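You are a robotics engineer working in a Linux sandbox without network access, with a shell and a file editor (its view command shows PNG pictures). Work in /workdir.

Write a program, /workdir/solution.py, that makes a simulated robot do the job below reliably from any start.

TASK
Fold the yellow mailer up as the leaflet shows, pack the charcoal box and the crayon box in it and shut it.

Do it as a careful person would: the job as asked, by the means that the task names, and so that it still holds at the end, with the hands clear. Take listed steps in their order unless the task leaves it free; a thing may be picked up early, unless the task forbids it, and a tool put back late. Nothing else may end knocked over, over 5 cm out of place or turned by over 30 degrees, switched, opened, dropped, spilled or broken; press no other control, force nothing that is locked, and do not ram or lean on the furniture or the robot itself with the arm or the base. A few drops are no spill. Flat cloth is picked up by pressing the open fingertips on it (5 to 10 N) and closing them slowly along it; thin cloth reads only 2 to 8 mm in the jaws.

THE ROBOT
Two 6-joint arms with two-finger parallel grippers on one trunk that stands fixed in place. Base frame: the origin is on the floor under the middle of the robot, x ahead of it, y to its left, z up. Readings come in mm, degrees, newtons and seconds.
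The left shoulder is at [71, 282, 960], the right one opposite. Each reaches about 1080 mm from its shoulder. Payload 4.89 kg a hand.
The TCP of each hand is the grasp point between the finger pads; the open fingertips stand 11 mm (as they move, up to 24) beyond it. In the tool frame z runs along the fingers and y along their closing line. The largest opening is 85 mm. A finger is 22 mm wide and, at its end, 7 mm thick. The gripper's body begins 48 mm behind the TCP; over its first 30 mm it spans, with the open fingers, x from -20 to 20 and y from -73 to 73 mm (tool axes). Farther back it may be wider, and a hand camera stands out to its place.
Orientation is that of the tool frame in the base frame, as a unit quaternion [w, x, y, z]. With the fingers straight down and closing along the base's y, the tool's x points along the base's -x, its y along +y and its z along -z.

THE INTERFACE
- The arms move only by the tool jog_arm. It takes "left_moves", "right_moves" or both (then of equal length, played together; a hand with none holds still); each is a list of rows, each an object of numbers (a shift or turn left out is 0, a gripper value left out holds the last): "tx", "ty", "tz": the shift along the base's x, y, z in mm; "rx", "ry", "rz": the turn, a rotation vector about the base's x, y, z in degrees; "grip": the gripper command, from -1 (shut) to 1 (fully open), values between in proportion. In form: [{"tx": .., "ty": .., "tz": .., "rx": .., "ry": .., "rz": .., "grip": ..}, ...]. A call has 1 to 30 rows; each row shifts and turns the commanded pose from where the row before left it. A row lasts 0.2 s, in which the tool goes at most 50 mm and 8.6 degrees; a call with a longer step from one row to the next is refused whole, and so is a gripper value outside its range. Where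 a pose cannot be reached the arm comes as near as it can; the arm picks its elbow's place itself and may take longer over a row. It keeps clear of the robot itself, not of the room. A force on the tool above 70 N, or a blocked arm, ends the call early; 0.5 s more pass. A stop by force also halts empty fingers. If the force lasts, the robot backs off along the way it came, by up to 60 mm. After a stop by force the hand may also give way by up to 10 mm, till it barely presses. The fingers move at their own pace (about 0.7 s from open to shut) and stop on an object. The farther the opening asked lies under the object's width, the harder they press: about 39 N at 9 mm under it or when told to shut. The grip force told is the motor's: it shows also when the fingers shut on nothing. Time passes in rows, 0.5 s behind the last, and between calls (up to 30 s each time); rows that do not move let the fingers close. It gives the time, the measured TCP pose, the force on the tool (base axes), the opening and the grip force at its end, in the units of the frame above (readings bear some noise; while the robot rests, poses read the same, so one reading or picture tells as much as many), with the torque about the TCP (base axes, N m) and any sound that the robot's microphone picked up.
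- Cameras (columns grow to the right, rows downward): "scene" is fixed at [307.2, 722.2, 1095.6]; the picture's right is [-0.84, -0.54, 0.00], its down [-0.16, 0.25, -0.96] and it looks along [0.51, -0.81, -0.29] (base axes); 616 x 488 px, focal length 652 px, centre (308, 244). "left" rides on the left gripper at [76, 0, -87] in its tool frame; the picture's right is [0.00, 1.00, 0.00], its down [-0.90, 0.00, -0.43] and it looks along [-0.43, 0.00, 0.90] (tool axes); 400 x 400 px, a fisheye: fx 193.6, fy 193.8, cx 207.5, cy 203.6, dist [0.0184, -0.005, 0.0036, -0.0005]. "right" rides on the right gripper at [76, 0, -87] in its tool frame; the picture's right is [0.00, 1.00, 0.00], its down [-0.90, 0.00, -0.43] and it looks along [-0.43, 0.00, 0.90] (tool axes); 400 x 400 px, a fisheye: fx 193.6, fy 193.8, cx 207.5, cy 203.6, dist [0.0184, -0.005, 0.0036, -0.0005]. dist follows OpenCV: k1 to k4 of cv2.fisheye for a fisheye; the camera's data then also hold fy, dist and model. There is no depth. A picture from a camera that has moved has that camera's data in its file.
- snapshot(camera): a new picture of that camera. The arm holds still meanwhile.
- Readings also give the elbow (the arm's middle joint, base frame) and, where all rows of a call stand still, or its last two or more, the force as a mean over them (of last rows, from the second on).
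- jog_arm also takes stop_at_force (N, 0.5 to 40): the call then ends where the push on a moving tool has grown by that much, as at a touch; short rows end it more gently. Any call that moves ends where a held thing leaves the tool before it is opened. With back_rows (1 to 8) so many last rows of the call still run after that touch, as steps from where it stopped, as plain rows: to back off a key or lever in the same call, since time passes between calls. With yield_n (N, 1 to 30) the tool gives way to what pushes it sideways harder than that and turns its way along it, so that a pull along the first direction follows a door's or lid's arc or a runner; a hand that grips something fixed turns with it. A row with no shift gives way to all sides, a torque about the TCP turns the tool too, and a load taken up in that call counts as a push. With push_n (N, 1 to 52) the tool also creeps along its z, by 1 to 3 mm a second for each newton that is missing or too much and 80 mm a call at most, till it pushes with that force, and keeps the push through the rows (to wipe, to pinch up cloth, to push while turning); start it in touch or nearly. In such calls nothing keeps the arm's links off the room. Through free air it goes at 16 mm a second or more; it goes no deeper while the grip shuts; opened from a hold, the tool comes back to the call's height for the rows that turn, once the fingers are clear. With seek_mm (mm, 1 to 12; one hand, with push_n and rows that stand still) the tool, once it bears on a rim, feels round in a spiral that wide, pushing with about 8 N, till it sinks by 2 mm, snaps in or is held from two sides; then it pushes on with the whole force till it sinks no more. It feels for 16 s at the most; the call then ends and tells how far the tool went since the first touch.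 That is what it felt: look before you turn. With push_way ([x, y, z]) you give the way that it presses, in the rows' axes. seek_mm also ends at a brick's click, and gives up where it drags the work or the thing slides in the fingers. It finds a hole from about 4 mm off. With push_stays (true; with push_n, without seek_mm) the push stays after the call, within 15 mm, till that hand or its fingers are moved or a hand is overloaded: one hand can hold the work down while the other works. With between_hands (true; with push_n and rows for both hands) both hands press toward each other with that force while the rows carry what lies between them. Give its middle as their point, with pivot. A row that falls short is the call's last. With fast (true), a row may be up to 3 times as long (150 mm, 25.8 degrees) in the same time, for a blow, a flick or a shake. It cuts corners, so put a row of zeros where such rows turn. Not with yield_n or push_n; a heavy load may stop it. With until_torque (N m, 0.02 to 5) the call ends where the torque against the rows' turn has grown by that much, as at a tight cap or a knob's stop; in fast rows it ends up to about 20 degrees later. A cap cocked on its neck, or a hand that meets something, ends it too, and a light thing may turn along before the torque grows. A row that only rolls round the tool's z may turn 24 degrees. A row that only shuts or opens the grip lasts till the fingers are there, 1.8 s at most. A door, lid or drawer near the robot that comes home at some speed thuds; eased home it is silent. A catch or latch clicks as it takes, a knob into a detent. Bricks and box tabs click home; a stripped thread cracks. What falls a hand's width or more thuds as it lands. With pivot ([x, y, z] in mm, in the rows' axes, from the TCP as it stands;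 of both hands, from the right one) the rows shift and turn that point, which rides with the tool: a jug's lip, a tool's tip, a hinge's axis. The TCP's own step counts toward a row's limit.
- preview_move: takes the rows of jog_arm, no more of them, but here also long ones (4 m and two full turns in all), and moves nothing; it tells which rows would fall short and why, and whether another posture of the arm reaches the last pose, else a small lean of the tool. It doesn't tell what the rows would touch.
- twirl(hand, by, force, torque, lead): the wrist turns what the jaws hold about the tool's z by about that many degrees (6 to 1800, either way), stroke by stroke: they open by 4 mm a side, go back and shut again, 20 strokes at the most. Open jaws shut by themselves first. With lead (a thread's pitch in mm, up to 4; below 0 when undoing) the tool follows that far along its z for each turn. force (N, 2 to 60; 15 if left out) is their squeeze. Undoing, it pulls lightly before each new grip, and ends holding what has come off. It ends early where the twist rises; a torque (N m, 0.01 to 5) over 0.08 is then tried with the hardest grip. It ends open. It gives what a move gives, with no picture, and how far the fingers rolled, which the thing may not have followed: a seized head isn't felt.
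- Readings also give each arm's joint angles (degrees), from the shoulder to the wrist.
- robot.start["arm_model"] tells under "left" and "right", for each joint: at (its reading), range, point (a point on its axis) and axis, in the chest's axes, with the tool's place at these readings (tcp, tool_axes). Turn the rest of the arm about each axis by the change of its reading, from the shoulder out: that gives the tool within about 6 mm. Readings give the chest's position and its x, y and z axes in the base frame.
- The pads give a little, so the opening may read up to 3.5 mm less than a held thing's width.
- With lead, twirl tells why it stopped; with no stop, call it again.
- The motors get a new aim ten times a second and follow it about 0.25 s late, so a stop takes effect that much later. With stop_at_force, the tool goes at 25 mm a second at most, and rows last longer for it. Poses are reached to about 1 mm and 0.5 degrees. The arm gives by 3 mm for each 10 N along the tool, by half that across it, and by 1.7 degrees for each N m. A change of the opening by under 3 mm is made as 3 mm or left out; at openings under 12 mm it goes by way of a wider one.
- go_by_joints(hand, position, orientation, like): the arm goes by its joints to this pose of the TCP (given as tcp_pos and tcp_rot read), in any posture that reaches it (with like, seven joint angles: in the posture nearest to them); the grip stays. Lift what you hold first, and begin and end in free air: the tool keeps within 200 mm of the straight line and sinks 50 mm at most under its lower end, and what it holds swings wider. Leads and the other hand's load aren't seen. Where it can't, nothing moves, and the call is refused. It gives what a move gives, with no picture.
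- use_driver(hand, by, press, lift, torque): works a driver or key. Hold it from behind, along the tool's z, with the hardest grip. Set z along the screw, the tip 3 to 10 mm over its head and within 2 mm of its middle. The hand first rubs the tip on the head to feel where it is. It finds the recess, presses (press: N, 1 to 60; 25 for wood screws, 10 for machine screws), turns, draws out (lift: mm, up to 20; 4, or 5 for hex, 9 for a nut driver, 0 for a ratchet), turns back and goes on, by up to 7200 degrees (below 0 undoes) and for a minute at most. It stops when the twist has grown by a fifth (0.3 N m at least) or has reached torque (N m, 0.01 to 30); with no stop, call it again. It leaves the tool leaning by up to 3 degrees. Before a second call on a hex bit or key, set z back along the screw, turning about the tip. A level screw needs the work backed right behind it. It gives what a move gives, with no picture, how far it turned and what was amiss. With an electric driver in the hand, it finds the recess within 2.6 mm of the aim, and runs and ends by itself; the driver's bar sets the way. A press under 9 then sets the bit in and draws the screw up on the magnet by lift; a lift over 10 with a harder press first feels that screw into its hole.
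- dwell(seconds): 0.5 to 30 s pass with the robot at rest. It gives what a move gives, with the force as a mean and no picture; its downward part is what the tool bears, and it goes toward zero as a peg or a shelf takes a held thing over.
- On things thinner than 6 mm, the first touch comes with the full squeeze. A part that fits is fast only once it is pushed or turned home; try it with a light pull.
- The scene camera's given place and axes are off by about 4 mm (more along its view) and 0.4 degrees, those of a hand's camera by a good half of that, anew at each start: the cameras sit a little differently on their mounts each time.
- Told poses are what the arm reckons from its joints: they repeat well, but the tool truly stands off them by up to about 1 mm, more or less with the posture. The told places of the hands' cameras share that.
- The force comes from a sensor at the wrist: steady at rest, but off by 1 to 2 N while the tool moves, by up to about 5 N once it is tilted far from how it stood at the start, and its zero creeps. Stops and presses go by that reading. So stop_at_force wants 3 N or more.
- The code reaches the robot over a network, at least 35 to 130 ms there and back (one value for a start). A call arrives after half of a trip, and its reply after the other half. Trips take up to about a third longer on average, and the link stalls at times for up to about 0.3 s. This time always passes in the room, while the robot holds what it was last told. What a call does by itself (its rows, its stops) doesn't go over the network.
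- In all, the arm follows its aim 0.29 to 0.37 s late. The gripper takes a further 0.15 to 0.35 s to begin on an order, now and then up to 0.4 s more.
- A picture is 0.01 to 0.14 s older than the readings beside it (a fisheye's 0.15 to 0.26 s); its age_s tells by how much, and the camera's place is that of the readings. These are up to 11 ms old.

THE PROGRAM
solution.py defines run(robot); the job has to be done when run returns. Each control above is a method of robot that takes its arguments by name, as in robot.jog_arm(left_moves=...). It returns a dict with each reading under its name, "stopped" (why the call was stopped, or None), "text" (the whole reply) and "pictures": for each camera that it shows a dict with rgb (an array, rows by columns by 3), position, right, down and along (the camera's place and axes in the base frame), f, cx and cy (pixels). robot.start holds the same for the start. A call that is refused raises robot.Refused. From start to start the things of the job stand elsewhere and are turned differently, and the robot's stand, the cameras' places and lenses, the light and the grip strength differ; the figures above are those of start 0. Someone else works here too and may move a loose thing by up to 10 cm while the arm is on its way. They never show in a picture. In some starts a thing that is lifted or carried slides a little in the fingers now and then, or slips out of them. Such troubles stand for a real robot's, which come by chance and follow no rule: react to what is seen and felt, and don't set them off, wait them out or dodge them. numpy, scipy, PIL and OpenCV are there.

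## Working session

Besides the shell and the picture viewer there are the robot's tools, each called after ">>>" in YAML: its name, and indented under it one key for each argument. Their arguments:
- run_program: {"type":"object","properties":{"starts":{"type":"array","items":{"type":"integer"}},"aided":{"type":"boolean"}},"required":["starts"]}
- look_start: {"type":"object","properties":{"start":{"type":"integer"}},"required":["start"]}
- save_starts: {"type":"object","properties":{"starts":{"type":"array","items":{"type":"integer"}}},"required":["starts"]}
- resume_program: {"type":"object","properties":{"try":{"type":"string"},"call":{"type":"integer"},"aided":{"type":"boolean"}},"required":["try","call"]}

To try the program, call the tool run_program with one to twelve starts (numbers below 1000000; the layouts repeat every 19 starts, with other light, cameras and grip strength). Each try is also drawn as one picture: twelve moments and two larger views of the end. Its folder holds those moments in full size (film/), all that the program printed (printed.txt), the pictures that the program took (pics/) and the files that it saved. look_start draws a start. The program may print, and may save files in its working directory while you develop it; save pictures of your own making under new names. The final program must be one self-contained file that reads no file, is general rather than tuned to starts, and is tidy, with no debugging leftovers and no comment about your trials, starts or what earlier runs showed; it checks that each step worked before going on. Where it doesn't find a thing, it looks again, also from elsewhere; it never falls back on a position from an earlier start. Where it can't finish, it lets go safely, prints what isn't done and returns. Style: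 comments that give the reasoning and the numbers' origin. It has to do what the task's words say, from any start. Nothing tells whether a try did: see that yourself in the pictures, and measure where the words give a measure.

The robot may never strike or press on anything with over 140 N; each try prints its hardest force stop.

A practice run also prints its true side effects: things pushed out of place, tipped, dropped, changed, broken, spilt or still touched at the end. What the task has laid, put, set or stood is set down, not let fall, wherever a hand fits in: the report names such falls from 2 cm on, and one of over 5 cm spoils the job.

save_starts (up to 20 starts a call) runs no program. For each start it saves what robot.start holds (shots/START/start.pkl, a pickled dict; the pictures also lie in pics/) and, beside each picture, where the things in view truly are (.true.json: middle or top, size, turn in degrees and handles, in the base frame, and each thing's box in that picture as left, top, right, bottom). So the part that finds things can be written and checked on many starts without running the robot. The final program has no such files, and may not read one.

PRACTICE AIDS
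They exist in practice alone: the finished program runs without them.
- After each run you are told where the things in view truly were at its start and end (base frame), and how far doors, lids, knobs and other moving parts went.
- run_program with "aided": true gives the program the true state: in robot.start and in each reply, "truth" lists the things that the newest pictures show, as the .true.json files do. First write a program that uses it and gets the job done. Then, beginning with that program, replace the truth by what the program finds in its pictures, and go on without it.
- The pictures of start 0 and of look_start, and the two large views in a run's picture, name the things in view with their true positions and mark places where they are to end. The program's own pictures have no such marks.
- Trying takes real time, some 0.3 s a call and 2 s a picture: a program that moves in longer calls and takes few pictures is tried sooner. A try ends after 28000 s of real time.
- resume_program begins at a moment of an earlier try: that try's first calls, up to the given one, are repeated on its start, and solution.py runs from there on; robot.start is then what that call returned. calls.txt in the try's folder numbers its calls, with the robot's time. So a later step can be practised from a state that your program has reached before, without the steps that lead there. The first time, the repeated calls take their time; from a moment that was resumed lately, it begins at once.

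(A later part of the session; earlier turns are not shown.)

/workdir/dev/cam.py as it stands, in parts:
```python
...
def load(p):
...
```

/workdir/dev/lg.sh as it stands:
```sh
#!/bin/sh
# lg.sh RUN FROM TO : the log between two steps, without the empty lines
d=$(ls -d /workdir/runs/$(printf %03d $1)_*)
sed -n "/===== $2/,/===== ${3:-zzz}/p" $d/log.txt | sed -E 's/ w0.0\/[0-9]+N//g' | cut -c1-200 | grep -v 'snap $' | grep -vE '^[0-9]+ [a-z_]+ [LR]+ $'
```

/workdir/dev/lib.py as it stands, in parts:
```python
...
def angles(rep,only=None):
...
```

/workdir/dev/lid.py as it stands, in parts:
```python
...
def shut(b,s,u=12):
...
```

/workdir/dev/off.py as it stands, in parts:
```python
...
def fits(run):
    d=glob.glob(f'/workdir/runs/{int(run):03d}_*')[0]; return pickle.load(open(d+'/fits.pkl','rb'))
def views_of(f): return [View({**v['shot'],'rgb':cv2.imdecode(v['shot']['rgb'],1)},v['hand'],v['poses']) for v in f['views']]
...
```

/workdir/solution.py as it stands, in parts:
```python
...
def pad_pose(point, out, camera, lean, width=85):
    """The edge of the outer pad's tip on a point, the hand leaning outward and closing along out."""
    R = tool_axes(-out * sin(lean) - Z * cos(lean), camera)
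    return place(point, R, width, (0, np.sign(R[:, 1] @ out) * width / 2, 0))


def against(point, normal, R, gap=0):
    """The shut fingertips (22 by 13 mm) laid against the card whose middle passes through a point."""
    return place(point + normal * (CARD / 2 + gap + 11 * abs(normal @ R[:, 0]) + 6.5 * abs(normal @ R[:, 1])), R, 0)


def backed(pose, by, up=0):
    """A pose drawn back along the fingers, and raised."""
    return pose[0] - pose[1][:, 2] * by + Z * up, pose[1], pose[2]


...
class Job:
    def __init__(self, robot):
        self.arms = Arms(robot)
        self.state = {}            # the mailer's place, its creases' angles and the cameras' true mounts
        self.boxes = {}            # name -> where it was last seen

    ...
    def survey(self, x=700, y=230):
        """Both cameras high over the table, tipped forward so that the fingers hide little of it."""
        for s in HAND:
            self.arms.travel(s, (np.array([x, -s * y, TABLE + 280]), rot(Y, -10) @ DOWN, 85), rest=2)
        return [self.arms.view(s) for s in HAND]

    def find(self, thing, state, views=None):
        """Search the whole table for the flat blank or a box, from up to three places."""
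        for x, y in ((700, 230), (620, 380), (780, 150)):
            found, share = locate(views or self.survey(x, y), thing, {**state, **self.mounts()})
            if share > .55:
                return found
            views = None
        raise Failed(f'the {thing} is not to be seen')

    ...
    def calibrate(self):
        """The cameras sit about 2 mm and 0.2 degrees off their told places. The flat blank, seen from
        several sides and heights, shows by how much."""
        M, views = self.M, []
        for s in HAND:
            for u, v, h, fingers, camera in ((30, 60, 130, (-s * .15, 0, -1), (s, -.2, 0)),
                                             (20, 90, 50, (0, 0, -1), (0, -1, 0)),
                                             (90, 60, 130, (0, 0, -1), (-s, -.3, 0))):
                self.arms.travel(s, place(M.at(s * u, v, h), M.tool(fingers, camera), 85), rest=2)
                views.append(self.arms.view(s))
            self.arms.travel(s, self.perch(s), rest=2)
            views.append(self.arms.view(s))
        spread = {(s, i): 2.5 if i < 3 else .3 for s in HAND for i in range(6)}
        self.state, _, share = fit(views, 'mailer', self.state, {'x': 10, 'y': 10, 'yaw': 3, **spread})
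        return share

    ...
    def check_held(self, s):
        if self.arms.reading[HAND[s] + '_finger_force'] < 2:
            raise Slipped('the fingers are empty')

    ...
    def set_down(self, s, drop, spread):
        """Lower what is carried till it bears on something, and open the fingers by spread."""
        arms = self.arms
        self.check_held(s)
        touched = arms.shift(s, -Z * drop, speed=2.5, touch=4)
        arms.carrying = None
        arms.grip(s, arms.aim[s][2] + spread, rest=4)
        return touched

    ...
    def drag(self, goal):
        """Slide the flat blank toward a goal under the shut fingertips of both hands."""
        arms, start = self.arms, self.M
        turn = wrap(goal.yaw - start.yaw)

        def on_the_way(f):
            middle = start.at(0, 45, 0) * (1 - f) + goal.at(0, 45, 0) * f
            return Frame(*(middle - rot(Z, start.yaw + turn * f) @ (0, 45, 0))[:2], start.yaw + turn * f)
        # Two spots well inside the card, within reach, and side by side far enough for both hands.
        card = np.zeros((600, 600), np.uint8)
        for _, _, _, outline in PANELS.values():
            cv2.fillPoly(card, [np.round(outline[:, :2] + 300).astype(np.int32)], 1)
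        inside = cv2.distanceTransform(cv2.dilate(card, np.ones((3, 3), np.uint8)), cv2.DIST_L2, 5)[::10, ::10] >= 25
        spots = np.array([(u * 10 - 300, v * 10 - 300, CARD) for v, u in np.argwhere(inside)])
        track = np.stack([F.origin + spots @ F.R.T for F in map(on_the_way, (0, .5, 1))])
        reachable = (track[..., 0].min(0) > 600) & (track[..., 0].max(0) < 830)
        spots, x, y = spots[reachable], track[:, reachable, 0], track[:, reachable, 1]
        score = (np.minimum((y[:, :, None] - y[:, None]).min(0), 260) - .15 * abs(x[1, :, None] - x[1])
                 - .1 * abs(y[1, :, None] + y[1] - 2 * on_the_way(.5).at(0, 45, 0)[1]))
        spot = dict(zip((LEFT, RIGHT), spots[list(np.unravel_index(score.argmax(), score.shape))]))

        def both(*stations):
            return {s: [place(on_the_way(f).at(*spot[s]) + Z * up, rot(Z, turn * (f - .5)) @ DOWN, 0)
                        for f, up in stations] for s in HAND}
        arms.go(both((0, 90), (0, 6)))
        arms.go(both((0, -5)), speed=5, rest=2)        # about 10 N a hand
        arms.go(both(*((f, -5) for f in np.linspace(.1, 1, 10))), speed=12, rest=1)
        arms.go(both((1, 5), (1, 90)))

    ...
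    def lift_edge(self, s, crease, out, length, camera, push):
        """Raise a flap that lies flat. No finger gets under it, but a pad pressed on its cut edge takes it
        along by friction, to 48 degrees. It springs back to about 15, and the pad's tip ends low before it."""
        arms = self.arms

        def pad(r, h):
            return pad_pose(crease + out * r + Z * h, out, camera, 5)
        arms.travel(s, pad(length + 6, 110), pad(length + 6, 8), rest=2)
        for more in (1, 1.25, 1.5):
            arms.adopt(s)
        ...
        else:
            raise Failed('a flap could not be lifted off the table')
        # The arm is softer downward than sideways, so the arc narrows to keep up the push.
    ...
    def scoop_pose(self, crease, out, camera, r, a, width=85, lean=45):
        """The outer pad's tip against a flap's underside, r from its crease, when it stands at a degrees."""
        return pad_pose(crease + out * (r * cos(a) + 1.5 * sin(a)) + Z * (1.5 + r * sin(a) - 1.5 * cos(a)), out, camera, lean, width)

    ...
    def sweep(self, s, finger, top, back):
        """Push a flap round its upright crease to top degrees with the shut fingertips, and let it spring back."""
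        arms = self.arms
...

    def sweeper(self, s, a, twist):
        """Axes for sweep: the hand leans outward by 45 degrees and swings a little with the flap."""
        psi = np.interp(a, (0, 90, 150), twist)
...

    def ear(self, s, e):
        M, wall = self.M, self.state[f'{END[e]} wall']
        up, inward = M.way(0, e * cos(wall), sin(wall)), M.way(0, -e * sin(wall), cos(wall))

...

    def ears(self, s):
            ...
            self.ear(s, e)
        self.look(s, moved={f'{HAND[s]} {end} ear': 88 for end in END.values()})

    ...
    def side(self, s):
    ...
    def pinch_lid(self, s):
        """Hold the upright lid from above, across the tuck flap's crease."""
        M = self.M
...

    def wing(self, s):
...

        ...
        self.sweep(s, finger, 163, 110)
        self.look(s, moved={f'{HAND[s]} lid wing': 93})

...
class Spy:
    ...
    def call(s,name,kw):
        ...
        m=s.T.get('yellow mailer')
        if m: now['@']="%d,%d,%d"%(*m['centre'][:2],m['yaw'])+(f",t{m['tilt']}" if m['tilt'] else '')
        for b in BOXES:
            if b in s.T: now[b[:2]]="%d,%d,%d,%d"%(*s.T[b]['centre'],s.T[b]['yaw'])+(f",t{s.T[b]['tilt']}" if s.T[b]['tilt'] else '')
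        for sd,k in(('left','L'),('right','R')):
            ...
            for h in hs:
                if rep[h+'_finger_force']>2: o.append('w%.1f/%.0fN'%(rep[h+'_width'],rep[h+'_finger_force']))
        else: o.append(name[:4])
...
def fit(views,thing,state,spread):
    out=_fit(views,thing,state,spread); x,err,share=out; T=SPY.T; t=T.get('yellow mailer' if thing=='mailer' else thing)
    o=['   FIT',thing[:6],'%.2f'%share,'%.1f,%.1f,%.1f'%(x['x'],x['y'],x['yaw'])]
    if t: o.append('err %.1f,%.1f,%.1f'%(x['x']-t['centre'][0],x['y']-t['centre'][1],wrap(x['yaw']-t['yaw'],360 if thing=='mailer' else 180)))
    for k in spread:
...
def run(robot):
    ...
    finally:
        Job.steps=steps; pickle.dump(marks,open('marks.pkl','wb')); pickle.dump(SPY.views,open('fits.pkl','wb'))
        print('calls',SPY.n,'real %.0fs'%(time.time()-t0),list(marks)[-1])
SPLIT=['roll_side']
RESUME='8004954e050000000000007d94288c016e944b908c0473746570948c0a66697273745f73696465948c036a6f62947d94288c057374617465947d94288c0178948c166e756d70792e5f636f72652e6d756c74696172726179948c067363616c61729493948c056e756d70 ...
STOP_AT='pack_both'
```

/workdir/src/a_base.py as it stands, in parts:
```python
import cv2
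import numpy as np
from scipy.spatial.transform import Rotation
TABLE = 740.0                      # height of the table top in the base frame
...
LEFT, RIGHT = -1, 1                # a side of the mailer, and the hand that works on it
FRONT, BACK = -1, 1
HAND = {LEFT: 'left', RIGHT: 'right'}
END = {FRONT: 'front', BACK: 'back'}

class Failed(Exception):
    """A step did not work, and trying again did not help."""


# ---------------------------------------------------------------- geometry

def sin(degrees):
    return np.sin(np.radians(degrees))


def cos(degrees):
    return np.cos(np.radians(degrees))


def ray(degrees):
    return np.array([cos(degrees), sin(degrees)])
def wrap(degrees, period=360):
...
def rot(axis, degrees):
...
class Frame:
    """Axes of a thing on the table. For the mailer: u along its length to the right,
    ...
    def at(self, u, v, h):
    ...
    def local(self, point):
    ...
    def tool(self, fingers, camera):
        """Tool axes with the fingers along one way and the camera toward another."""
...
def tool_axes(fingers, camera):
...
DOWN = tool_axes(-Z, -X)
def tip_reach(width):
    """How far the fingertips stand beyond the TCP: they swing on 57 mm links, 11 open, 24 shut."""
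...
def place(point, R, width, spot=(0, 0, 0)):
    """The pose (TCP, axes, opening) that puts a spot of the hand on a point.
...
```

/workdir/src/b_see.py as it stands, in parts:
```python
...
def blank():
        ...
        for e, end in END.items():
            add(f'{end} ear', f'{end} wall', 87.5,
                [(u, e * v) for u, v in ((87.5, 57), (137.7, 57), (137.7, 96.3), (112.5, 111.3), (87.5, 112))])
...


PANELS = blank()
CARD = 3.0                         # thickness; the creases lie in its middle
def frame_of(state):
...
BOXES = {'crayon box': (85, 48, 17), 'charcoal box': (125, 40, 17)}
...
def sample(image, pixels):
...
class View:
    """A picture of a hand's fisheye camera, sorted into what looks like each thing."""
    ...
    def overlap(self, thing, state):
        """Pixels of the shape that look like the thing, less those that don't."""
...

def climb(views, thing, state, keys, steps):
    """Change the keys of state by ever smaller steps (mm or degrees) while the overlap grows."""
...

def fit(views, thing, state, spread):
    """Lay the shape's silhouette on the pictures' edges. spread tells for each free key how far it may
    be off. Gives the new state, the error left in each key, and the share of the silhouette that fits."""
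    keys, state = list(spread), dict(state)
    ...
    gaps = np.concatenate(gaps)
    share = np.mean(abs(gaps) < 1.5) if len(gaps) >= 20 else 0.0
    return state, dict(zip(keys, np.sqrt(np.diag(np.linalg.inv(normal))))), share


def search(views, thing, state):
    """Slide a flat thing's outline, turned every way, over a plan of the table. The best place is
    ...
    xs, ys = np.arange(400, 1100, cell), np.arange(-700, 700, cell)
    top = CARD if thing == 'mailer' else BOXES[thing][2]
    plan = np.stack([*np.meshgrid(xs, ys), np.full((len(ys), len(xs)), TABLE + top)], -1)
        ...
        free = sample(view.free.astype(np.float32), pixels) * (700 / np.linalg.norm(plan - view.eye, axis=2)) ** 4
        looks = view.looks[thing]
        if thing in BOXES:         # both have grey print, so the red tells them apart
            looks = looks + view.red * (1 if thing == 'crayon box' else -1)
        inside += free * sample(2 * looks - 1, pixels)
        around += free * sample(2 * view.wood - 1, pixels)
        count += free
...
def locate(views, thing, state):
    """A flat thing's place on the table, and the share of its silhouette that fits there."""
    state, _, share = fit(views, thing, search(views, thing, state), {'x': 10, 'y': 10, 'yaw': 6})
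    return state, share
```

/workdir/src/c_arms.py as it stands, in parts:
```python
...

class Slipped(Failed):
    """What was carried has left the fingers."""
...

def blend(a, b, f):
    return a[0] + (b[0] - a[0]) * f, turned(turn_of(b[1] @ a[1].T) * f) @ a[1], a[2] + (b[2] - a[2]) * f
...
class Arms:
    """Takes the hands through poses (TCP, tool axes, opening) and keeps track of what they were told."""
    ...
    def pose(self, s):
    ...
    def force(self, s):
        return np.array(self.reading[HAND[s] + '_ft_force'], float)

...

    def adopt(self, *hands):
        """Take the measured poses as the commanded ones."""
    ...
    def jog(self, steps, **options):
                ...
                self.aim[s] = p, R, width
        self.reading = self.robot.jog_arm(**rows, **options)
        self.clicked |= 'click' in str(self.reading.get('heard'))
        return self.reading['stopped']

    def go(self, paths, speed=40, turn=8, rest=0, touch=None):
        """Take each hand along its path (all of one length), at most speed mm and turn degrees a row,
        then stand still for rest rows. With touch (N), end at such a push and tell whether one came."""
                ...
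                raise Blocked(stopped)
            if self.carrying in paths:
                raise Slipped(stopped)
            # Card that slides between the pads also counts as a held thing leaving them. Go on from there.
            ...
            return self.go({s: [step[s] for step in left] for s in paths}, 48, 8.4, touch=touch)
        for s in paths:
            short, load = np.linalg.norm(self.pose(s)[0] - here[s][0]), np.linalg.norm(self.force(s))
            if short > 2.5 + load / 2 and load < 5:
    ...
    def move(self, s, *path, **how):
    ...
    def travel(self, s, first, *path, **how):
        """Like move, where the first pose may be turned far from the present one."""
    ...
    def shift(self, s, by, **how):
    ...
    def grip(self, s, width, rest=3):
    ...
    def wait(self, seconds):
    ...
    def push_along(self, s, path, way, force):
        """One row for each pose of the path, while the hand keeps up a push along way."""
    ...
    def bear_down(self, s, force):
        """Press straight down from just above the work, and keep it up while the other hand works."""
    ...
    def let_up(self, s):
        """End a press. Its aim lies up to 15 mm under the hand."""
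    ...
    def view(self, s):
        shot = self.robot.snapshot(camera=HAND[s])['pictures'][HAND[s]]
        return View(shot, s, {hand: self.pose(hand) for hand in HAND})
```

>>> resume_program:
  try: "032_start1"
  call: 144
  aided: true

```text
start 1: the program ran to its end; ended at 653 s after 123 calls; force stops 0; side effects: none; picture: runs/033_start1/film.png
truly, at the start (base frame, mm): yellow mailer middle [630.0, 72.0, 741.0], turned -80.0 degrees; charcoal box middle [792.0, 329.0, 748.0], turned 64.0 degrees; yellow mailer inside top [634.0, 73.0, 743.0], turned -80.0 degrees; crayon box middle [685.0, -235.0, 748.0], turned 79.0 degrees; yellow mailer right inner wall middle [662.0, -114.0, 741.0], turned to 0.0 degrees (shut 90.0, open 0.0); yellow mailer right wall top middle [657.0, -81.0, 741.0], turned to 0.0 degrees (shut 90.0, open 0.0); yellow mailer right outer wall middle [651.0, -48.0, 741.0], turned to -0.0 degrees (shut 90.0, open 0.0); yellow mailer right front ear middle [567.0, -52.0, 741.0], turned to -0.0 degrees (shut 90.0, open 0.0); yellow mailer right back ear middle [731.0, -24.0, 741.0], turned to 0.0 degrees (shut 90.0, open 0.0); yellow mailer left inner wall middle [599.0, 258.0, 741.0], turned to 0.0 degrees (shut 90.0, open 0.0); yellow mailer right lid wing middle [813.0, 0.0, 741.0], turned to 0.0 degrees (shut 90.0, open 0.0); yellow mailer left wall top middle [604.0, 225.0, 741.0], turned to 0.0 degrees (shut 90.0, open 0.0); yellow mailer front wall middle [548.0, 58.0, 741.0], turned to 0.0 degrees (shut 90.0, open 0.0); yellow mailer back wall middle [714.0, 86.0, 741.0], turned to -0.0 degrees (shut 90.0, open 0.0); yellow mailer left outer wall middle [610.0, 192.0, 741.0], turned to -0.0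 degrees (shut 90.0, open 0.0); yellow mailer left front ear middle [530.0, 167.0, 741.0], turned to -0.0 degrees (shut 90.0, open 0.0)
truly, at the end (base frame, mm): yellow mailer middle [650.0, 4.0, 741.0], turned -88.0 degrees; charcoal box middle [691.0, 387.0, 748.0], turned -1.0 degrees; yellow mailer inside top [654.0, 4.0, 743.0], turned -88.0 degrees; crayon box middle [688.0, -379.0, 748.0], turned 0.0 degrees; yellow mailer right lid wing middle [708.0, -96.0, 855.0], turned to 3.4 degrees (shut 90.0, open 0.0); yellow mailer left lid wing middle [702.0, 108.0, 855.0], turned to 0.1 degrees (shut 90.0, open 0.0); yellow mailer right wall top middle [653.0, -84.0, 803.0], turned to 80.7 degrees (shut 90.0, open 0.0); yellow mailer left wall top middle [647.0, 91.0, 803.0], turned to 84.3 degrees (shut 90.0, open 0.0); yellow mailer right outer wall middle [653.0, -87.0, 772.0], turned to 89.6 degrees (shut 90.0, open 0.0); yellow mailer left outer wall middle [647.0, 95.0, 772.0], turned to 89.6 degrees (shut 90.0, open 0.0); yellow mailer right inner wall middle [653.0, -80.0, 774.0], turned to 98.5 degrees (shut 90.0, open 0.0); yellow mailer left inner wall middle [647.0, 88.0, 773.0], turned to 95.0 degrees (shut 90.0, open 0.0); yellow mailer lid middle [706.0, 6.0, 855.0], turned to -0.6 degrees (shut 90.0, open 0.0); yellow mailer tuck flap middle [708.0, 6.0, 934.0], turned to 0.1 degrees (shut 90.0, open 0.0); yellow mailer front wall middle [596.0, 2.0, 772.0], turned to 89.4 degrees (shut 90.0, open 0.0); yellow mailer back wall middle [704.0, 6.0, 772.0], turned to 89.3 degrees (shut 90.0, open 0.0)
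truly, parts that move: yellow mailer right inner wall turns from 90 (shut) to 0 (open) degrees: 0 at the start, 0 to 109.1 on the way, 98.5 at the end; yellow mailer right wall top turns from 90 (shut) to 0 (open) degrees: 0 at the start, -0.7 to 99.4 on the way, 80.7 at the end; yellow mailer right outer wall turns from 90 (shut) to 0 (open) degrees: -0 at the start, -0 to 90.4 on the way, 89.6 at the end; yellow mailer right front ear turns from 90 (shut) to 0 (open) degrees: -0 at the start, -9.7 to 150.4 on the way, 89.5 at the end; yellow mailer right back ear turns from 90 (shut) to 0 (open) degrees: 0 at the start, -0.8 to 152.2 on the way, 89.5 at the end; yellow mailer left inner wall turns from 90 (shut) to 0 (open) degrees: 0 at the start, 0 to 109.4 on the way, 95 at the end; yellow mailer right lid wing turns from 90 (shut) to 0 (open) degrees: 0 at the start, 0 to 3.5 on the way, 3.4 at the end; yellow mailer left wall top turns from 90 (shut) to 0 (open) degrees: 0 at the start, -1.2 to 90.5 on the way, 84.3 at the end
calls 267 real 527s pack_both
```

```bash
cd /workdir && dev/lg.sh 33 first_side pack_both | grep -v ' [LR] [lr][-0-9,]* $'
```

```text
===== first_side 144
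145 nudge L r2,-4,26 @=649,4,-88 B=74 F=78 Lbe=91 Lfe=89 Li=0 Lo=0 Lt=0 Lw=0 Rbe=88 Rfe=87 Ro=0 Rt=0 Rw=3 ch=691,387,748,-1 cr=688,-379,748,0 lid=0
146 nudge L r3,-4,25 F=92
147 nudge L r3,-4,26 F=82 Ri=0
148 nudge L l4,3,3 r1,-3,25 
149 nudge L l4,3,3 r1,-3,25 B=88
150 nudge L l4,3,3 r1,-3,25 B=83
152 lift_edge L l-1,0,5 r1,-3,25 B=82
153 lift_edge L l-4,0,2 r1,-3,25 
154 lift_edge L l-7,0,1 r1,-2,26 Li=7 Lt=7
155 lift_edge L l-5,1,4 r1,-3,25 @=649,3,-88 Li=39 Lt=14
156 lift_edge L r1,-2,25 Li=15 Lt=-1
157 lift_edge L l3,2,2 r2,-3,26 
158 raise_side L r1,-3,25 Li=26 Lo=61 Lt=7
159 raise_side L r1,-2,25 Li=17 Lt=1
160 look L r1,-2,25 @=649,4,-88
   FIT mailer 0.88 650.6,2.7,272.2 err 1.6,-1.3,0.2 F=82(-1) B=82(-0) lid=1(+1) Lo=25(-36) Lt=11(+10) Li=12(-5)
164 roll_side L r1,-2,25 Lo=28
166 roll_side L r1,-2,25 Lo=34
167 roll_side L r1,-3,25 Li=18 Lo=53 Lt=2
168 roll_side L r1,-2,25 Li=22 Lo=71 Lt=5
169 roll_side L r1,-2,25 Lbe=97 Lfe=97 Li=26 Lo=91 Lt=8
170 roll_side L l1,2,8 r1,-2,24 Lbe=102 Lfe=101 Li=36 Lo=92 Lt=15
171 roll_side L l2,2,8 r1,-2,25 Lbe=96 Lfe=95 Li=40 Lo=91 Lt=36
172 roll_side L w25.3/3N l1,1,8 r1,-2,24 Lbe=91 Lfe=89 Li=38 Lo=89 Lt=64
173 roll_side L w20.0/3N l1,1,9 r1,-2,25 B=83 F=83 Lbe=90 Li=44 Lt=85
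174 roll_side L l0,1,6 r1,-2,25 Lfe=90 Li=50 Lt=89
175 roll_side L l-1,0,4 r1,-2,24 B=84 F=84 Li=59 Lt=90 Ltab=52.0,9.8
176 roll_side L l-2,1,3 r1,-2,25 Li=62 Ltab=55.3,7.6
177 roll_side L w25.3/4N l-4,2,1 r1,-3,25 Lbe=91 Lfe=91 Li=71 Ltab=64.2,3.5
178 roll_side L w23.1/6N r1,-3,25 Lbe=90 Lfe=90 Li=74 Ltab=66.6,2.9
179 roll_side L w19.1/4N l-1,2,-4 r1,-3,25 B=83 F=83 Lbe=89 Lfe=89 Li=89 Lt=80 Ltab=71.7,2.8
180 roll_side L r2,-3,25 @=649,3,-88 B=82 F=82 Lbe=90 Lfe=90 Li=109 Lo=90 Lt=69 Ltab=83.2,2.4 STOP stopped in row 4 (left hand): the held thing left the tool; the commanded pose is now the 
183 roll_side L w9.7/6N l-3,-1,0 r2,-2,25 Lt=71 Ltab=84.6,2.2
184 roll_side L w9.2/12N l-3,-2,6 r1,-2,25 Ltab=84.6,2.1
185 roll_side L w9.2/12N l-4,-4,12 r1,-2,24 Li=108 Lt=72 Ltab=84.6,2.0
186 roll_side L w9.7/12N l-4,-5,14 r1,-1,24 Li=104 Lt=76 Ltab=84.6,1.6
187 roll_side L w9.7/13N r2,-2,25 B=83
188 roll_side L r1,-2,25 F=83 Lbe=89 Lfe=89 Ltab=83.4,1.7
192 seat L l1,-1,7 r1,-2,25 Li=102 Lt=78 Ltab=83.4,1.5
193 seat L l1,-2,12 r1,-2,24 Li=99 Lt=80 Ltab=83.3,1.2
194 seat L l0,-4,19 r1,-1,25 B=88 F=88 Lbe=90 Lfe=90 Li=96 Lt=84 Ltab=84.6,0.7 HEARD click, click
195 seat L r2,-2,25 Li=95 Ltab=83.3,0.7
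200 look snap @=650,3,-88
   FIT mailer 0.73 650.6,2.8,272.3 err 0.6,-0.2,0.3 F=89(+1) B=85(-3) lid=4(+5) Lbe=72(-17) Lo=87(-2) Lt=81(-3) Li=107(+12)
201 leave R @=649,3,-88
202 leave R tuck=0
   FIT mailer 0.89 650.8,4.0,271.5 err 1.8,1.0,-0.5 F=88(-0) B=87(-1) lid=1(+1) Lo=93(+4) Rw=2(-1)
===== second_side 207
210 lift_edge R l-2,-6,24 Ltab=83.4,0.7
211 lift_edge R l-2,-6,24 r1,0,5 
212 lift_edge R l-2,-6,24 r6,0,4 
213 lift_edge R l-3,-5,25 r8,1,2 @=649,4,-88 Ri=8 Rt=8
214 lift_edge R l-3,-5,24 r6,-1,4 @=650,4,-88 Ri=39 Rt=14
215 lift_edge R l-3,-5,24 Ri=15 Rt=-1
217 raise_side R l-3,-5,24 Ri=26 Ro=60 Rt=7
218 raise_side R l-2,-4,24 Ri=16 Rt=1
   FIT mailer 0.86 651.4,5.2,271.6 err 1.4,1.2,-0.4 F=88(-0) B=87(-1) lid=1(+1) Ro=27(-33) Rt=11(+10) Ri=6(-10) Rw=2(-1)
224 roll_side R l-2,-4,24 Ro=29
225 roll_side R l-2,-4,24 Ro=34
226 roll_side R l-2,-4,24 Ri=18 Ro=53 Rt=2
227 roll_side R l-2,-4,24 Ri=21 Ro=72 Rt=5
228 roll_side R l-2,-4,24 Rbe=90 Rfe=90 Ri=26 Ro=90 Rt=10
229 roll_side R l-2,-3,24 r1,1,6 Ri=36 Rt=22
230 roll_side R w24.0/2N l-2,-4,24 r0,3,7 Rt=45
231 roll_side R w24.9/3N l-2,-4,24 r0,4,7 Ri=34 Rt=71
232 roll_side R w18.7/3N l-2,-3,24 r0,2,9 Ri=31 Rt=99
233 roll_side R l-2,-3,24 r1,1,6 Ri=40
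234 roll_side R l-2,-4,25 r2,0,5 Ri=49 Rtab=50.9,8.5
235 roll_side R l-2,-3,24 r2,-1,3 Ri=53 Rtab=54.4,6.4
236 roll_side R w26.4/3N l-2,-3,24 Ri=61 Rt=98 Rtab=62.4,3.0
237 roll_side R w25.3/10N l-2,-3,24 r-2,3,-2 Rbe=89 Rfe=89 Ri=65 Ro=89 Rt=97 Rtab=64.0,3.0
238 roll_side R w19.1/6N l-2,-4,24 r1,2,-4 Ri=88 Rt=80 Rtab=71.3,2.8
239 roll_side R w14.7/5N l-2,-4,24 r0,2,-6 Ri=101 Rt=72 Rtab=77.3,2.6
240 roll_side R w11.2/4N l-2,-4,24 r3,0,-4 Rbe=90 Rfe=90 Ri=108 Ro=90 Rt=70 Rtab=81.9,2.4
241 roll_side R w9.7/7N l-2,-3,24 r2,1,-6 Ri=109 Rt=71 Rtab=84.5,2.2
242 roll_side R w9.7/12N l-2,-3,24 Rtab=84.6,2.1
243 roll_side R w9.7/12N l-2,-2,23 r4,-3,7 
244 roll_side R w9.7/12N l-2,-2,25 r4,-5,12 Ri=106 Rt=74 Rtab=84.6,1.8
245 roll_side R w9.7/13N l-2,-3,26 r3,2,-4 
246 roll_side R l-1,-2,26 Ri=102 Rt=77 Rtab=83.3,1.5
247 roll_side R l-2,-2,26 Rtab=83.4,1.5
248 seat R l-2,-2,26 Rt=78
250 seat R l-1,-2,26 r1,0,4 B=89 F=89 Ri=99 Rt=81 Rtab=83.4,1.1 HEARD click, click
253 look R l-1,-2,26 Ri=98 Rtab=83.3,1.1
   FIT mailer 0.80 651.7,6.2,271.3 err 1.7,2.2,-0.7 F=88(-2) B=88(-2) lid=2(+2) Rfe=66(-24) Ro=89(-1) Rt=34(-47) Ri=51(-47) Rw=2(-2)
257 leave L lid=-1
   FIT mailer 0.80 651.2,5.3,271.6 err 1.2,1.3,-0.4 F=90(+1) B=87(-2) lid=1(+2) Lbe=79(-10) Lo=93(+3) Lt=81(-4) Li=107(+12) Rfe=78(-11) Ro=91(+1) Rw=3(-0)
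===== pack_both 267
```

```bash
cd /workdir && cp -r src src_v1 && cat > src/d_job.py <<'E'


# ---------------------------------------------------------------- the job

# The blank is folded square before the robot, the lid away from it. There the base lies on the table,
# the flat lid ends short of the leaflet, and both hands reach all of it.
BENCH = Frame(645, 0, -90)


def pad_pose(point, out, camera, lean, width=85):
    """The edge of the outer pad's tip on a point, the hand leaning outward and closing along out."""
    R = tool_axes(-out * sin(lean) - Z * cos(lean), camera)
    return place(point, R, width, (0, np.sign(R[:, 1] @ out) * width / 2, 0))


def scoop_pose(crease, out, camera, r, a, width=85, lean=45):
    """The outer pad's tip against a flap's underside, r from its crease, when it stands at a degrees."""
    across, up = r * ray(a) + CARD / 2 * ray(a - 90)
    return pad_pose(crease + out * across + Z * (CARD / 2 + up), out, camera, lean, width)


def against(point, normal, R, gap=0):
    """The shut fingertips (22 by 13 mm) laid against the card whose middle passes through a point."""
    return place(point + normal * (CARD / 2 + gap + 11 * abs(normal @ R[:, 0]) + 6.5 * abs(normal @ R[:, 1])), R, 0)


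def backed(pose, by, up=0):
    """A pose drawn back along the fingers, and raised."""
    return pose[0] - pose[1][:, 2] * by + Z * up, pose[1], pose[2]


def about(pose, point, axis, degrees):
    R = rot(axis, degrees)
    return point + R @ (pose[0] - point), R @ pose[1], pose[2]


def side_point(outer, top, inner, r, off=CARD / 2):
    """(u, h) of a point on a side flap's underside, r along the inner wall, with its creases at these angles."""
    way = outer + top + inner
    return (90.8, 1.5) + 61 * ray(outer) + 6.7 * ray(outer + top) + r * ray(way) + off * ray(way - 90)


def lid_point(lid, r, flap=0, beyond=0, off=0):
    """(v, h) of a point r along the lid and beyond that along the tuck flap, off the card's middle."""
    return (53.5, 62.5) + r * ray(90 + lid) + beyond * ray(90 + lid + flap) + off * ray(lid + flap)


def side_creases(s):
    return [f'{HAND[s]} {part}' for part in ('outer wall', 'wall top', 'inner wall')]


class Job:
    """One hand holds the mailer down while the other folds. A crease springs back by almost half of
    its fold, less if it is held for some seconds, so each is folded far past where it is to stay."""

    def __init__(self, robot):
        self.arms = Arms(robot)
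        self.state = {}            # the mailer's place, its creases' angles and the cameras' true mounts
        self.boxes = {}            # name -> where it was last seen
        self.hand_for = {}         # name -> the hand on that box's side
        self.pinching = None       # the hand that holds the upright lid

    @property
    def M(self):
        return frame_of(self.state)

    def angle(self, crease):
        return self.state.get(crease, 0)

    def mounts(self):
        return {key: value for key, value in self.state.items() if isinstance(key, tuple)}

    # -------- looking

    def view_from(self, s, pose):
        self.arms.travel(s, pose, rest=2)
        self.arms.adopt(s)
        return self.arms.view(s)

    def survey(self, x=700, y=230):
        """Both cameras high over the table, tipped forward so that the fingers hide little of it."""
        for s in HAND:
            self.arms.travel(s, (np.array([x, -s * y, TABLE + 280]), rot(Y, -10) @ DOWN, 85), rest=2)
        return [self.arms.view(s) for s in HAND]

    def find(self, thing, state, views=None):
        """Search the whole table for the flat blank or a box, from up to three places."""
        for x, y in ((700, 230), (620, 380), (780, 170)):
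            found, share = locate(views or self.survey(x, y), thing, {**state, **self.mounts()})
            if share > .5:
                return found
            views = None
        raise Failed(f'the {thing} is not to be seen')

    def find_all(self):
        views = self.survey()
        self.state = self.find('mailer', {}, views)
        self.boxes = {name: self.find(name, {'h': 0}, views) for name in BOXES}
        self.hand_for = dict(zip(sorted(BOXES, key=lambda name: self.boxes[name]['y']), (RIGHT, LEFT)))

    def calibrate(self):
        """The cameras sit about 2 mm and 0.2 degrees off their told places. The flat blank, seen from
        several sides and heights, shows by how much. Tells whether it fitted all the pictures."""
        M, views = self.M, []
        for s in HAND:
            for u, v, h, fingers, camera in ((30, 60, 130, (-s * .15, 0, -1), (s, -.2, 0)),
                                             (20, 90, 50, (0, 0, -1), (0, -1, 0)),
                                             (90, 60, 130, (0, 0, -1), (-s, -.3, 0))):
                views.append(self.view_from(s, place(M.at(s * u, v, h), M.tool(fingers, camera), 85)))
            views.append(self.view_from(s, self.perch(s)))
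        spread = {(s, i): 2.5 if i < 3 else .3 for s in HAND for i in range(6)}
        state, share = fit(views, 'mailer', self.state, {'x': 10, 'y': 10, 'yaw': 3, **spread})
        if share > .7:
            self.state = state
        return share > .7

    def perch(self, s):
        """Where a hand waits: beside the mailer, clear of the upright lid and the other hand."""
        return place(self.M.at(s * 175, -15, 135), self.M.tool((-s * .4, .1, -.9), (0, -1, 0)), 85)

    def look(self, hands, creases=(), guesses=((),)):
        """Measure the mailer anew. Each guess gives angles at which the creases just worked may
        stand now, the hoped-for ones first. Gives those creases' angles."""
        guesses = [dict(zip(creases, guess)) for guess in guesses]
        for _ in range(3):
            M, views = self.M, []
            for s in hands:        # from the side for the front and back, from the front for the sides
                aside = place(M.at(s * 235, -5, 125), M.tool((-s * .4, .08, -.9), (-s, -.15, 0)), 85)
                views += [self.view_from(s, aside), self.view_from(s, self.perch(s))]
            state, share = measure(views, self.state, guesses)
            if share > .6:
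                self.state = state
                return [state[crease] for crease in creases]
            # It has been moved or pushed away. Find it from high above, then look again from near by.
            self.let_go()
            self.state, hands = relocate(self.survey(), self.state, guesses), HAND
        raise Failed('the mailer does not look as it should')

    # -------- holding and letting go

    def hold(self, s, point, R, width, spot, force, *approach):
        self.arms.travel(s, *approach, place(point + Z * 4, R, width, spot))
        self.arms.bear_down(s, force)

    def withdraw(self, s):
        """Let go of the mailer and rise out of its walls, along the fingers and then away to the side."""
        arms = self.arms
        if s in arms.pressing:
            arms.let_up(s)
        if s == self.pinching or arms.holds(s):
            arms.grip(s, min(85, arms.width(s) + 30))
        if s == self.pinching:
            arms.shift(s, Z * 60)
            self.pinching = None
        out = backed(arms.aim[s], 40, 50)
        arms.move(s, out, (out[0] + np.array([-15, -s * 90, 30]), *out[1:]))

    def leave(self, s):
        self.withdraw(s)
        self.arms.travel(s, self.perch(s))

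    def let_go(self):
        """Free both hands, whatever they were doing. A box is first set down where it came from."""
        arms = self.arms
        for name, s in self.hand_for.items():
            if s == arms.carrying:
                with suppress(Setback):
                    arms.shift(s, Z * 25)
                    self.put_aside(name)
        arms.carrying = None
        for s in HAND:
            if arms.aim[s][0][2] < TABLE + 260:
                with suppress(Setback):
                    self.withdraw(s)

    def work_with(self, s):
        """Have the other hand press the base down within the walls, leaning away from this one."""
        if s in self.arms.pressing:
            self.leave(s)
            self.look([s])
        if -s not in self.arms.pressing:
            M = self.M
            R = M.tool((s * sin(15), sin(4), -1), (-s, 0, 0))
            way_in = [place(M.at(-s * u, v, h), R, 0) for u, v, h in ((130, -35, 170), (50, -10, 110), (40, -2, 70))]
            self.hold(-s, M.at(-s * 28, -2, CARD), R, 0, (10, 0, 0), 25, *way_in)

    # -------- the boxes

    def pick(self, name, along=0):
        """Take a box across its width, so far along from its middle, and lift it just off the table."""
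        arms, s, width = self.arms, self.hand_for[name], BOXES[name][1]

        def over(h, opening):
            return place(np.array([box['x'], box['y'], TABLE + h]) + R[:, 0] * along, R, opening)
        for _ in range(4):         # it may be moved while the hand is on its way, so it is measured from just above
            box = self.boxes[name]
            R = rot(Z, wrap(box['yaw'], 180)) @ DOWN
            arms.travel(s, over(130, 85))
            seen, share = locate([self.view_from(s, over(50, 85))], name, {**box, **self.mounts()})
            if share < .5:
                arms.shift(s, Z * 150)
                self.boxes[name] = self.find(name, box)
                continue
            self.boxes[name], turn = seen, wrap(seen['yaw'] - box['yaw'], 180)
            if np.hypot(seen['x'] - box['x'], seen['y'] - box['y']) + abs(turn) < 20:
                break
        else:
            raise Failed(f'the {name} is not where it is seen from above')
        box, R = seen, rot(Z, turn) @ R
        arms.move(s, over(26, width + 26), speed=15)
        if arms.move(s, over(5, width + 26), speed=5, touch=8):
            raise Blocked(f'the fingers came down on the {name}')
        # 4 mm under its width the carton is held with 10 to 20 N, which does it no harm.
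        arms.move(s, over(5, width + 6), over(5, width - 4), rest=4)
        arms.carrying = s
        arms.move(s, over(14, width - 4), speed=5, rest=2)

    def set_down(self, s, spread):
        """Lower what is carried till it bears on something, and open the fingers by spread."""
        arms = self.arms
        arms.shift(s, -Z * 14, speed=2.5, touch=4)
        arms.carrying = None
        arms.grip(s, arms.aim[s][2] + spread, rest=4)

    def siding(self, name):
        """A box's place outside the circle that the blank sweeps (235 mm) and the hands' room round it."""
        s = self.hand_for[name]
        return np.array([690, -s * max(380, -s * self.M.at(0, 45, 0)[1] + 305), TABLE])

    def put_aside(self, name):
        """Bring the carried box to its siding, as low as it is, so that a slip would do no harm."""
        arms, s = self.arms, self.hand_for[name]
        p, R, width = arms.aim[s]
        spot = self.siding(name)
        low = place(spot + Z * 14, DOWN, width)
        arms.travel(s, (np.append(low[0][:2], p[2]), DOWN, width), low, speed=25, rest=1)
        self.set_down(s, 26)
        self.boxes[name].update(x=spot[0], y=spot[1], yaw=0)
        arms.shift(s, Z * 120)

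    def park(self, name):
        self.pick(name)
        self.put_aside(name)

    def parked(self, name):
        box = self.boxes[name] = self.find(name, self.boxes[name], [self.arms.view(self.hand_for[name])])
        return np.linalg.norm(frame_of(box).origin - self.siding(name)) < 30

    # -------- bringing the blank before the robot

    def drag(self, goal):
        """Slide the flat blank toward a goal under the shut fingertips of both hands."""
        arms, start = self.arms, self.M
        turn = wrap(goal.yaw - start.yaw)

        def on_the_way(f):
            middle = start.at(0, 45, 0) * (1 - f) + goal.at(0, 45, 0) * f
            return Frame(*(middle - rot(Z, start.yaw + turn * f) @ (0, 45, 0))[:2], start.yaw + turn * f)
        # Two spots well inside the card, within reach, and side by side far enough for both hands.
        card = np.zeros((600, 600), np.uint8)
        for _, _, _, outline in PANELS.values():
            cv2.fillPoly(card, [np.round(outline[:, :2] + 300).astype(np.int32)], 1)
        inside = cv2.distanceTransform(cv2.dilate(card, np.ones((3, 3), np.uint8)), cv2.DIST_L2, 5)[::10, ::10] >= 25
        spots = np.array([(u * 10 - 300, v * 10 - 300, CARD) for v, u in np.argwhere(inside)])
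        track = np.stack([F.origin + spots @ F.R.T for F in map(on_the_way, (0, .5, 1))])
        reachable = (track[..., 0].min(0) > 600) & (track[..., 0].max(0) < 830)
        if not reachable.any():
            raise Failed('the blank is out of reach')
        spots, x, y = spots[reachable], track[:, reachable, 0], track[:, reachable, 1]
        score = (np.minimum((y[:, :, None] - y[:, None]).min(0), 260) - .15 * abs(x[1, :, None] - x[1])
                 - .1 * abs(y[1, :, None] + y[1] - 2 * on_the_way(.5).at(0, 45, 0)[1]))
        spot = dict(zip((LEFT, RIGHT), spots[list(np.unravel_index(score.argmax(), score.shape))]))

        def both(*stations):
            return {s: [place(on_the_way(f).at(*spot[s]) + Z * up, rot(Z, turn * (f - .5)) @ DOWN, 0)
                        for f, up in stations] for s in HAND}
        arms.go(both((0, 90), (0, 6)))
        arms.go(both((0, -5)), speed=5, rest=2)        # about 10 N a hand
        arms.go(both(*((f, -5) for f in np.linspace(.1, 1, 10))), speed=12, rest=1)
        arms.go(both((1, 5), (1, 90)))

    def on_bench(self):
        return abs(wrap(BENCH.yaw - self.M.yaw)) < 3 and np.linalg.norm(BENCH.origin - self.M.origin) < 10

    def square_up(self):
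        """The card lags behind the fingers, so it is measured and slid again till it lies right."""
        for _ in range(7):
            self.state = self.find('mailer', self.state)
            turn = wrap(BENCH.yaw - self.M.yaw)
            if self.on_bench():
                return
            if abs(turn) < 60:
                self.drag(BENCH)
            else:                  # in strokes of under 60 degrees, with the far edge kept short of the leaflet
                F = Frame(0, 0, self.M.yaw + turn / (abs(turn) // 60 + 1))
                far = max((outline @ F.R[0]).max() for _, _, _, outline in PANELS.values())
                self.drag(Frame(905 - far, -F.at(0, 45, 0)[1], F.yaw))
        raise Blocked('the blank does not follow the fingers')

    def squared(self):
        self.state = self.find('mailer', self.state, [self.arms.view(s) for s in HAND])
        return self.on_bench() and self.calibrate()

    # -------- the front and back walls

    def lift_edge(self, s, crease, out, length, camera, push):
        """Raise a flap that lies flat. No finger gets under it, but a pad pressed on its cut edge takes
        it along by friction, to 48 degrees. It springs back to about 15."""
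        arms = self.arms

        def pad(r, h):
            return pad_pose(crease + out * r + Z * h, out, camera, 5)
        arms.travel(s, pad(length + 6, 110), pad(length + 6, 8), rest=2)
        for more in (1, 1.25, 1.5):
            arms.adopt(s)
            zero = arms.force(s)
            # The edge is only 3 mm high, so the table's true height is felt first.
            arms.move(s, pad(length + 6, -2), speed=4, rest=3)
            floor = -2 + np.clip((arms.force(s) - zero)[2] / arms.STIFFNESS - .3, 0, 3)
            arms.move(s, pad(length + 6, floor), pad(length - 2, floor), speed=4)
            start = [pad((length - 2) * cos(a), floor + length * sin(a)) for a in (0, 0, 0, 0, 0, 0, 2, 4, 6, 9, 12, 15)]
            arms.push_along(s, start, -out, push * more + zero @ out)
            if (arms.force(s) - zero) @ out > 3:       # the edge is still on the pad
                break
            arms.move(s, pad(length + 8, 35), pad(length + 6, 8), rest=2)
        else:
            raise Slipped('a flap could not be lifted off the table')
        # The arm is softer downward than sideways, so the arc narrows to keep up the push.
        off = arms.aim[s][0] - pad(0, 0)[0]
        r, first = np.hypot(off @ out, off[2]), np.degrees(np.arctan2(off[2], off @ out))
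        arms.move(s, *(pad(*(r - (a - first) / 20) * ray(a)) for a in np.linspace(first, 48, 12)), speed=7, rest=2)
        arms.shift(s, out * 20 + Z * 6, rest=1)
        arms.adopt(s)

    def get_under(self, s, crease, out, length, camera, push, height):
        """Bring the outer pad's tip (7 mm thick) low before a flap whose edge is now at that height."""
        if height < 10:
            self.lift_edge(s, crease, out, length, camera, push)
        else:
            self.arms.travel(s, pad_pose(crease + out * (length + 20) + Z * 130, out, camera, 22))
        self.arms.move(s, scoop_pose(crease, out, camera, length + 20, 24, lean=22),
                       pad_pose(crease + out * (length + 12) + Z * 5.5, out, camera, 45))

    def pinch_wing(self):
        """Take the lid's right wing by its faces, folded up by 50 degrees. Gives the hand's pose."""
        arms, M = self.arms, self.M
        crease = M.at(79.8, 176, 0)
        under = partial(scoop_pose, crease, M.U, -M.V)

        def on_wing(width):        # skewed in the wing's plane, which keeps the wrist from its dead point
            p, R, _ = under(18, 50, 0, 40)
            return about(under(18, 50, width, 40), p + R[:, 2] * tip_reach(0), M.way(-sin(50), 0, cos(50)), 15)
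        R = M.tool((sin(35), 0, -cos(35)), (1, 0, 0))
        self.hold(LEFT, M.at(-10, 176, CARD), R, 0, (-10, 0, 0), 30, place(M.at(-10, 176, 130), R, 0))
        self.get_under(RIGHT, crease, M.U, 51.3, -M.V, 10, 51.3 * sin(self.angle('right lid wing')))
        arms.move(RIGHT, under(40, 9), under(38, 20, 70, 40), under(34, 35, 55, 40), under(28, 50, 40, 40),
                  *map(on_wing, (40, 20, 3, 0)), speed=8, rest=4)
        if arms.width(RIGHT) < 1.5:
            raise Slipped("the lid's wing is not between the pads")
        arms.let_up(LEFT)
        arms.move(LEFT, backed(arms.aim[LEFT], 40, 40))
        return on_wing(0)

    def raise_lid(self, pinch):
        """Swing the lid and the back wall up by the pinched wing, and leave the wing flat again."""
        arms, M = self.arms, self.M
        raised = [about(pinch, M.at(0, 54, 1.5), M.U, a) for a in range(4, 89, 4)]
        arms.move(RIGHT, *raised, speed=10)
        # Bent forward, the wing would catch the side wall later; bent back to -20 degrees it rests flat.
        wing = partial(about, raised[-1], M.at(79.8, 54, 1.5), M.way(0, cos(88), sin(88)))
        arms.move(RIGHT, *map(wing, range(5, 71, 5)), speed=10, rest=5)
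        arms.move(RIGHT, wing(50), turn=5)
        arms.grip(RIGHT, 30)
        arms.move(RIGHT, backed(arms.aim[RIGHT], 70))

    def back_wall(self):
        """The back wall has no free edge. It is raised by the lid beyond it, then pushed over from behind."""
        arms, M = self.arms, self.M
        pinch = self.pinch_wing() if self.angle('back wall') < 25 else None
        R = M.tool((0, sin(48), -cos(48)), (0, -1, 0))             # leaning so far that the lid swings past upright
        self.hold(LEFT, M.at(0, -40, CARD), R, 85, (10, 0, 0), 32, place(M.at(0, -40, 100), R, 85))
        if pinch:
            self.raise_lid(pinch)
        R = M.tool((-.78, -.45, -.43), (0, -.8, .6))

        def behind(a, u=55):
            return place(M.at(u, *(54, 1.5) + 50 * ray(a) + 12 * ray(a - 90)), R, 0)
        arms.travel(RIGHT, *(place(M.at(u, 130, h), R, 0) for u, h in ((200, 90), (170, 19), (55, 19))))
        # The wall's ears meet the side flaps at 140 degrees. Held there, it comes to rest at about 82.
        arms.move(RIGHT, *map(behind, (35, 45, 60, 75, 90, 100, 110, 120, 130, 138, 146, 153)), speed=9)
        arms.wait(7)
        arms.move(RIGHT, *map(behind, (140, 120, 100, 80, 60)), behind(50, 170), speed=15)
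        arms.shift(RIGHT, M.way(60, 0, 100))
        arms.let_up(LEFT)
        arms.move(LEFT, backed(arms.aim[LEFT], 40, 60))
        arms.travel(LEFT, self.perch(LEFT))

    def back_wall_stands(self):
        guesses = (82, 0, 3), (40, 0, 3), (0, 0, 17)
        return self.look([RIGHT], ('back wall', 'lid', 'right lid wing'), guesses)[0] > 68

    def front_wall(self):
        arms, M = self.arms, self.M
        if LEFT not in arms.pressing:      # well back on the base, where the wall doesn't reach at 140 degrees
            R = M.tool((sin(30) * cos(14), sin(14), -cos(30) * cos(14)), (0, -1, 0))
            self.hold(LEFT, M.at(-25, 25, CARD), R, 0, (0, -6 * np.sign(R[2, 1]), 0), 30,
                      place(M.at(-40, -10, 110), R, 0), place(M.at(-25, 20, 40), R, 0))
        crease = M.at(40, -54, 0)

        def under(a, r=47):        # the jaws narrow as they come over the base, to stay off the back wall
            return scoop_pose(crease, -M.V, M.U, r, a, np.interp(a, (90, 120), (85, 40)))
        # This long crease takes 3.5 N at the edge, and the pads' friction is 0.5: 14 N is twice the need.
        self.get_under(RIGHT, crease, -M.V, 60.6, M.U, 14, 60.6 * sin(self.angle('front wall')))
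        arms.move(RIGHT, under(7, 52), *map(under, range(20, 151, 10)), speed=8)
        arms.wait(7)
        arms.move(RIGHT, *map(under, range(140, 39, -20)), speed=12)
        arms.move(RIGHT, backed(arms.aim[RIGHT], 40, 80))

    def front_wall_stands(self):
        return self.look([RIGHT], ['front wall'], ([82], [15]))[0] > 68

    # -------- the ears

    def sweeper(self, s, a, twist):
        """Axes for sweep: the hand leans outward by 45 degrees and swings a little with the flap."""
        psi = np.interp(a, (0, 90, 150), twist)
        return self.M.tool((-s * cos(psi), sin(psi), -1), (0, -1, 0))

    def sweep(self, s, finger, top, back):
        """Push a flap round its upright crease to top degrees with the shut fingertips, and let it spring back."""
        arms = self.arms
        start = finger(-10, 40, 6)
        arms.travel(s, backed(start, back), backed(start, 40), start)
        arms.move(s, *map(finger, (*range(0, top - 5, 15), top)), speed=9)
        arms.wait(4)
        arms.move(s, *map(finger, (top - 15, 120, 100, 80, 65)), backed(finger(65), back), speed=20)

    def ear(self, s, e):
        """Pushed low down, the ear bends its wall outward least. From 153 degrees it comes back to 88."""
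        M, wall = self.M, self.angle(f'{END[e]} wall')
        up, inward = M.way(0, e * cos(wall), sin(wall)), M.way(0, -e * sin(wall), cos(wall))

        def finger(a, r=34, gap=0):
            point = M.at(s * 87.5, e * 54, 1.5) + up * 11 + (s * M.U * cos(a) + inward * sin(a)) * r
            R = self.sweeper(s, a, (-5, 0, 18) if e == BACK else (5, 0, -5))
            p = against(point, s * M.U * sin(a) - inward * cos(a), R, gap)[0]
            return np.append(p[:2], TABLE + 13 - R[2, 2] * tip_reach(0)), R, 0
        self.sweep(s, finger, 153, 130)

    def ears(self, s):
        self.work_with(s)
        for e, end in END.items():
            if self.angle(f'{HAND[s]} {end} ear') < 50:
                self.ear(s, e)

    def ears_are_in(self, s):
        creases = [f'{HAND[s]} {end} ear' for end in END.values()]
        return min(self.look([s], creases, ((88, 88), (88, 5), (5, 88), (5, 5)))) >= 50

    # -------- the side walls

    def nudge(self, s, e):
        """Push the front or back wall upright again. Leaning out, it tips its ears up into the side wall's fold."""
        M = self.M
        R = M.tool((-s * .78, -.45, -.43), (0, -.8, .6)) if e == BACK else M.tool((-s * .5, .45, -.74), (0, -1, 0))

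        def finger(a):
            return against(M.at(s * 62, e * (54 + 48 * cos(a)), 1.5 + 48 * sin(a)), M.way(0, e * sin(a), -cos(a)), R)
        way_in = backed(finger(55), 110, 70), backed(finger(55), 90), finger(55)
        self.arms.travel(s, *way_in)
        self.arms.move(s, finger(75), finger(91), speed=6, rest=10)
        self.arms.move(s, finger(75), *way_in[::-1], speed=25)
        self.state[f'{END[e]} wall'] = 82

    def flap_height(self, s):
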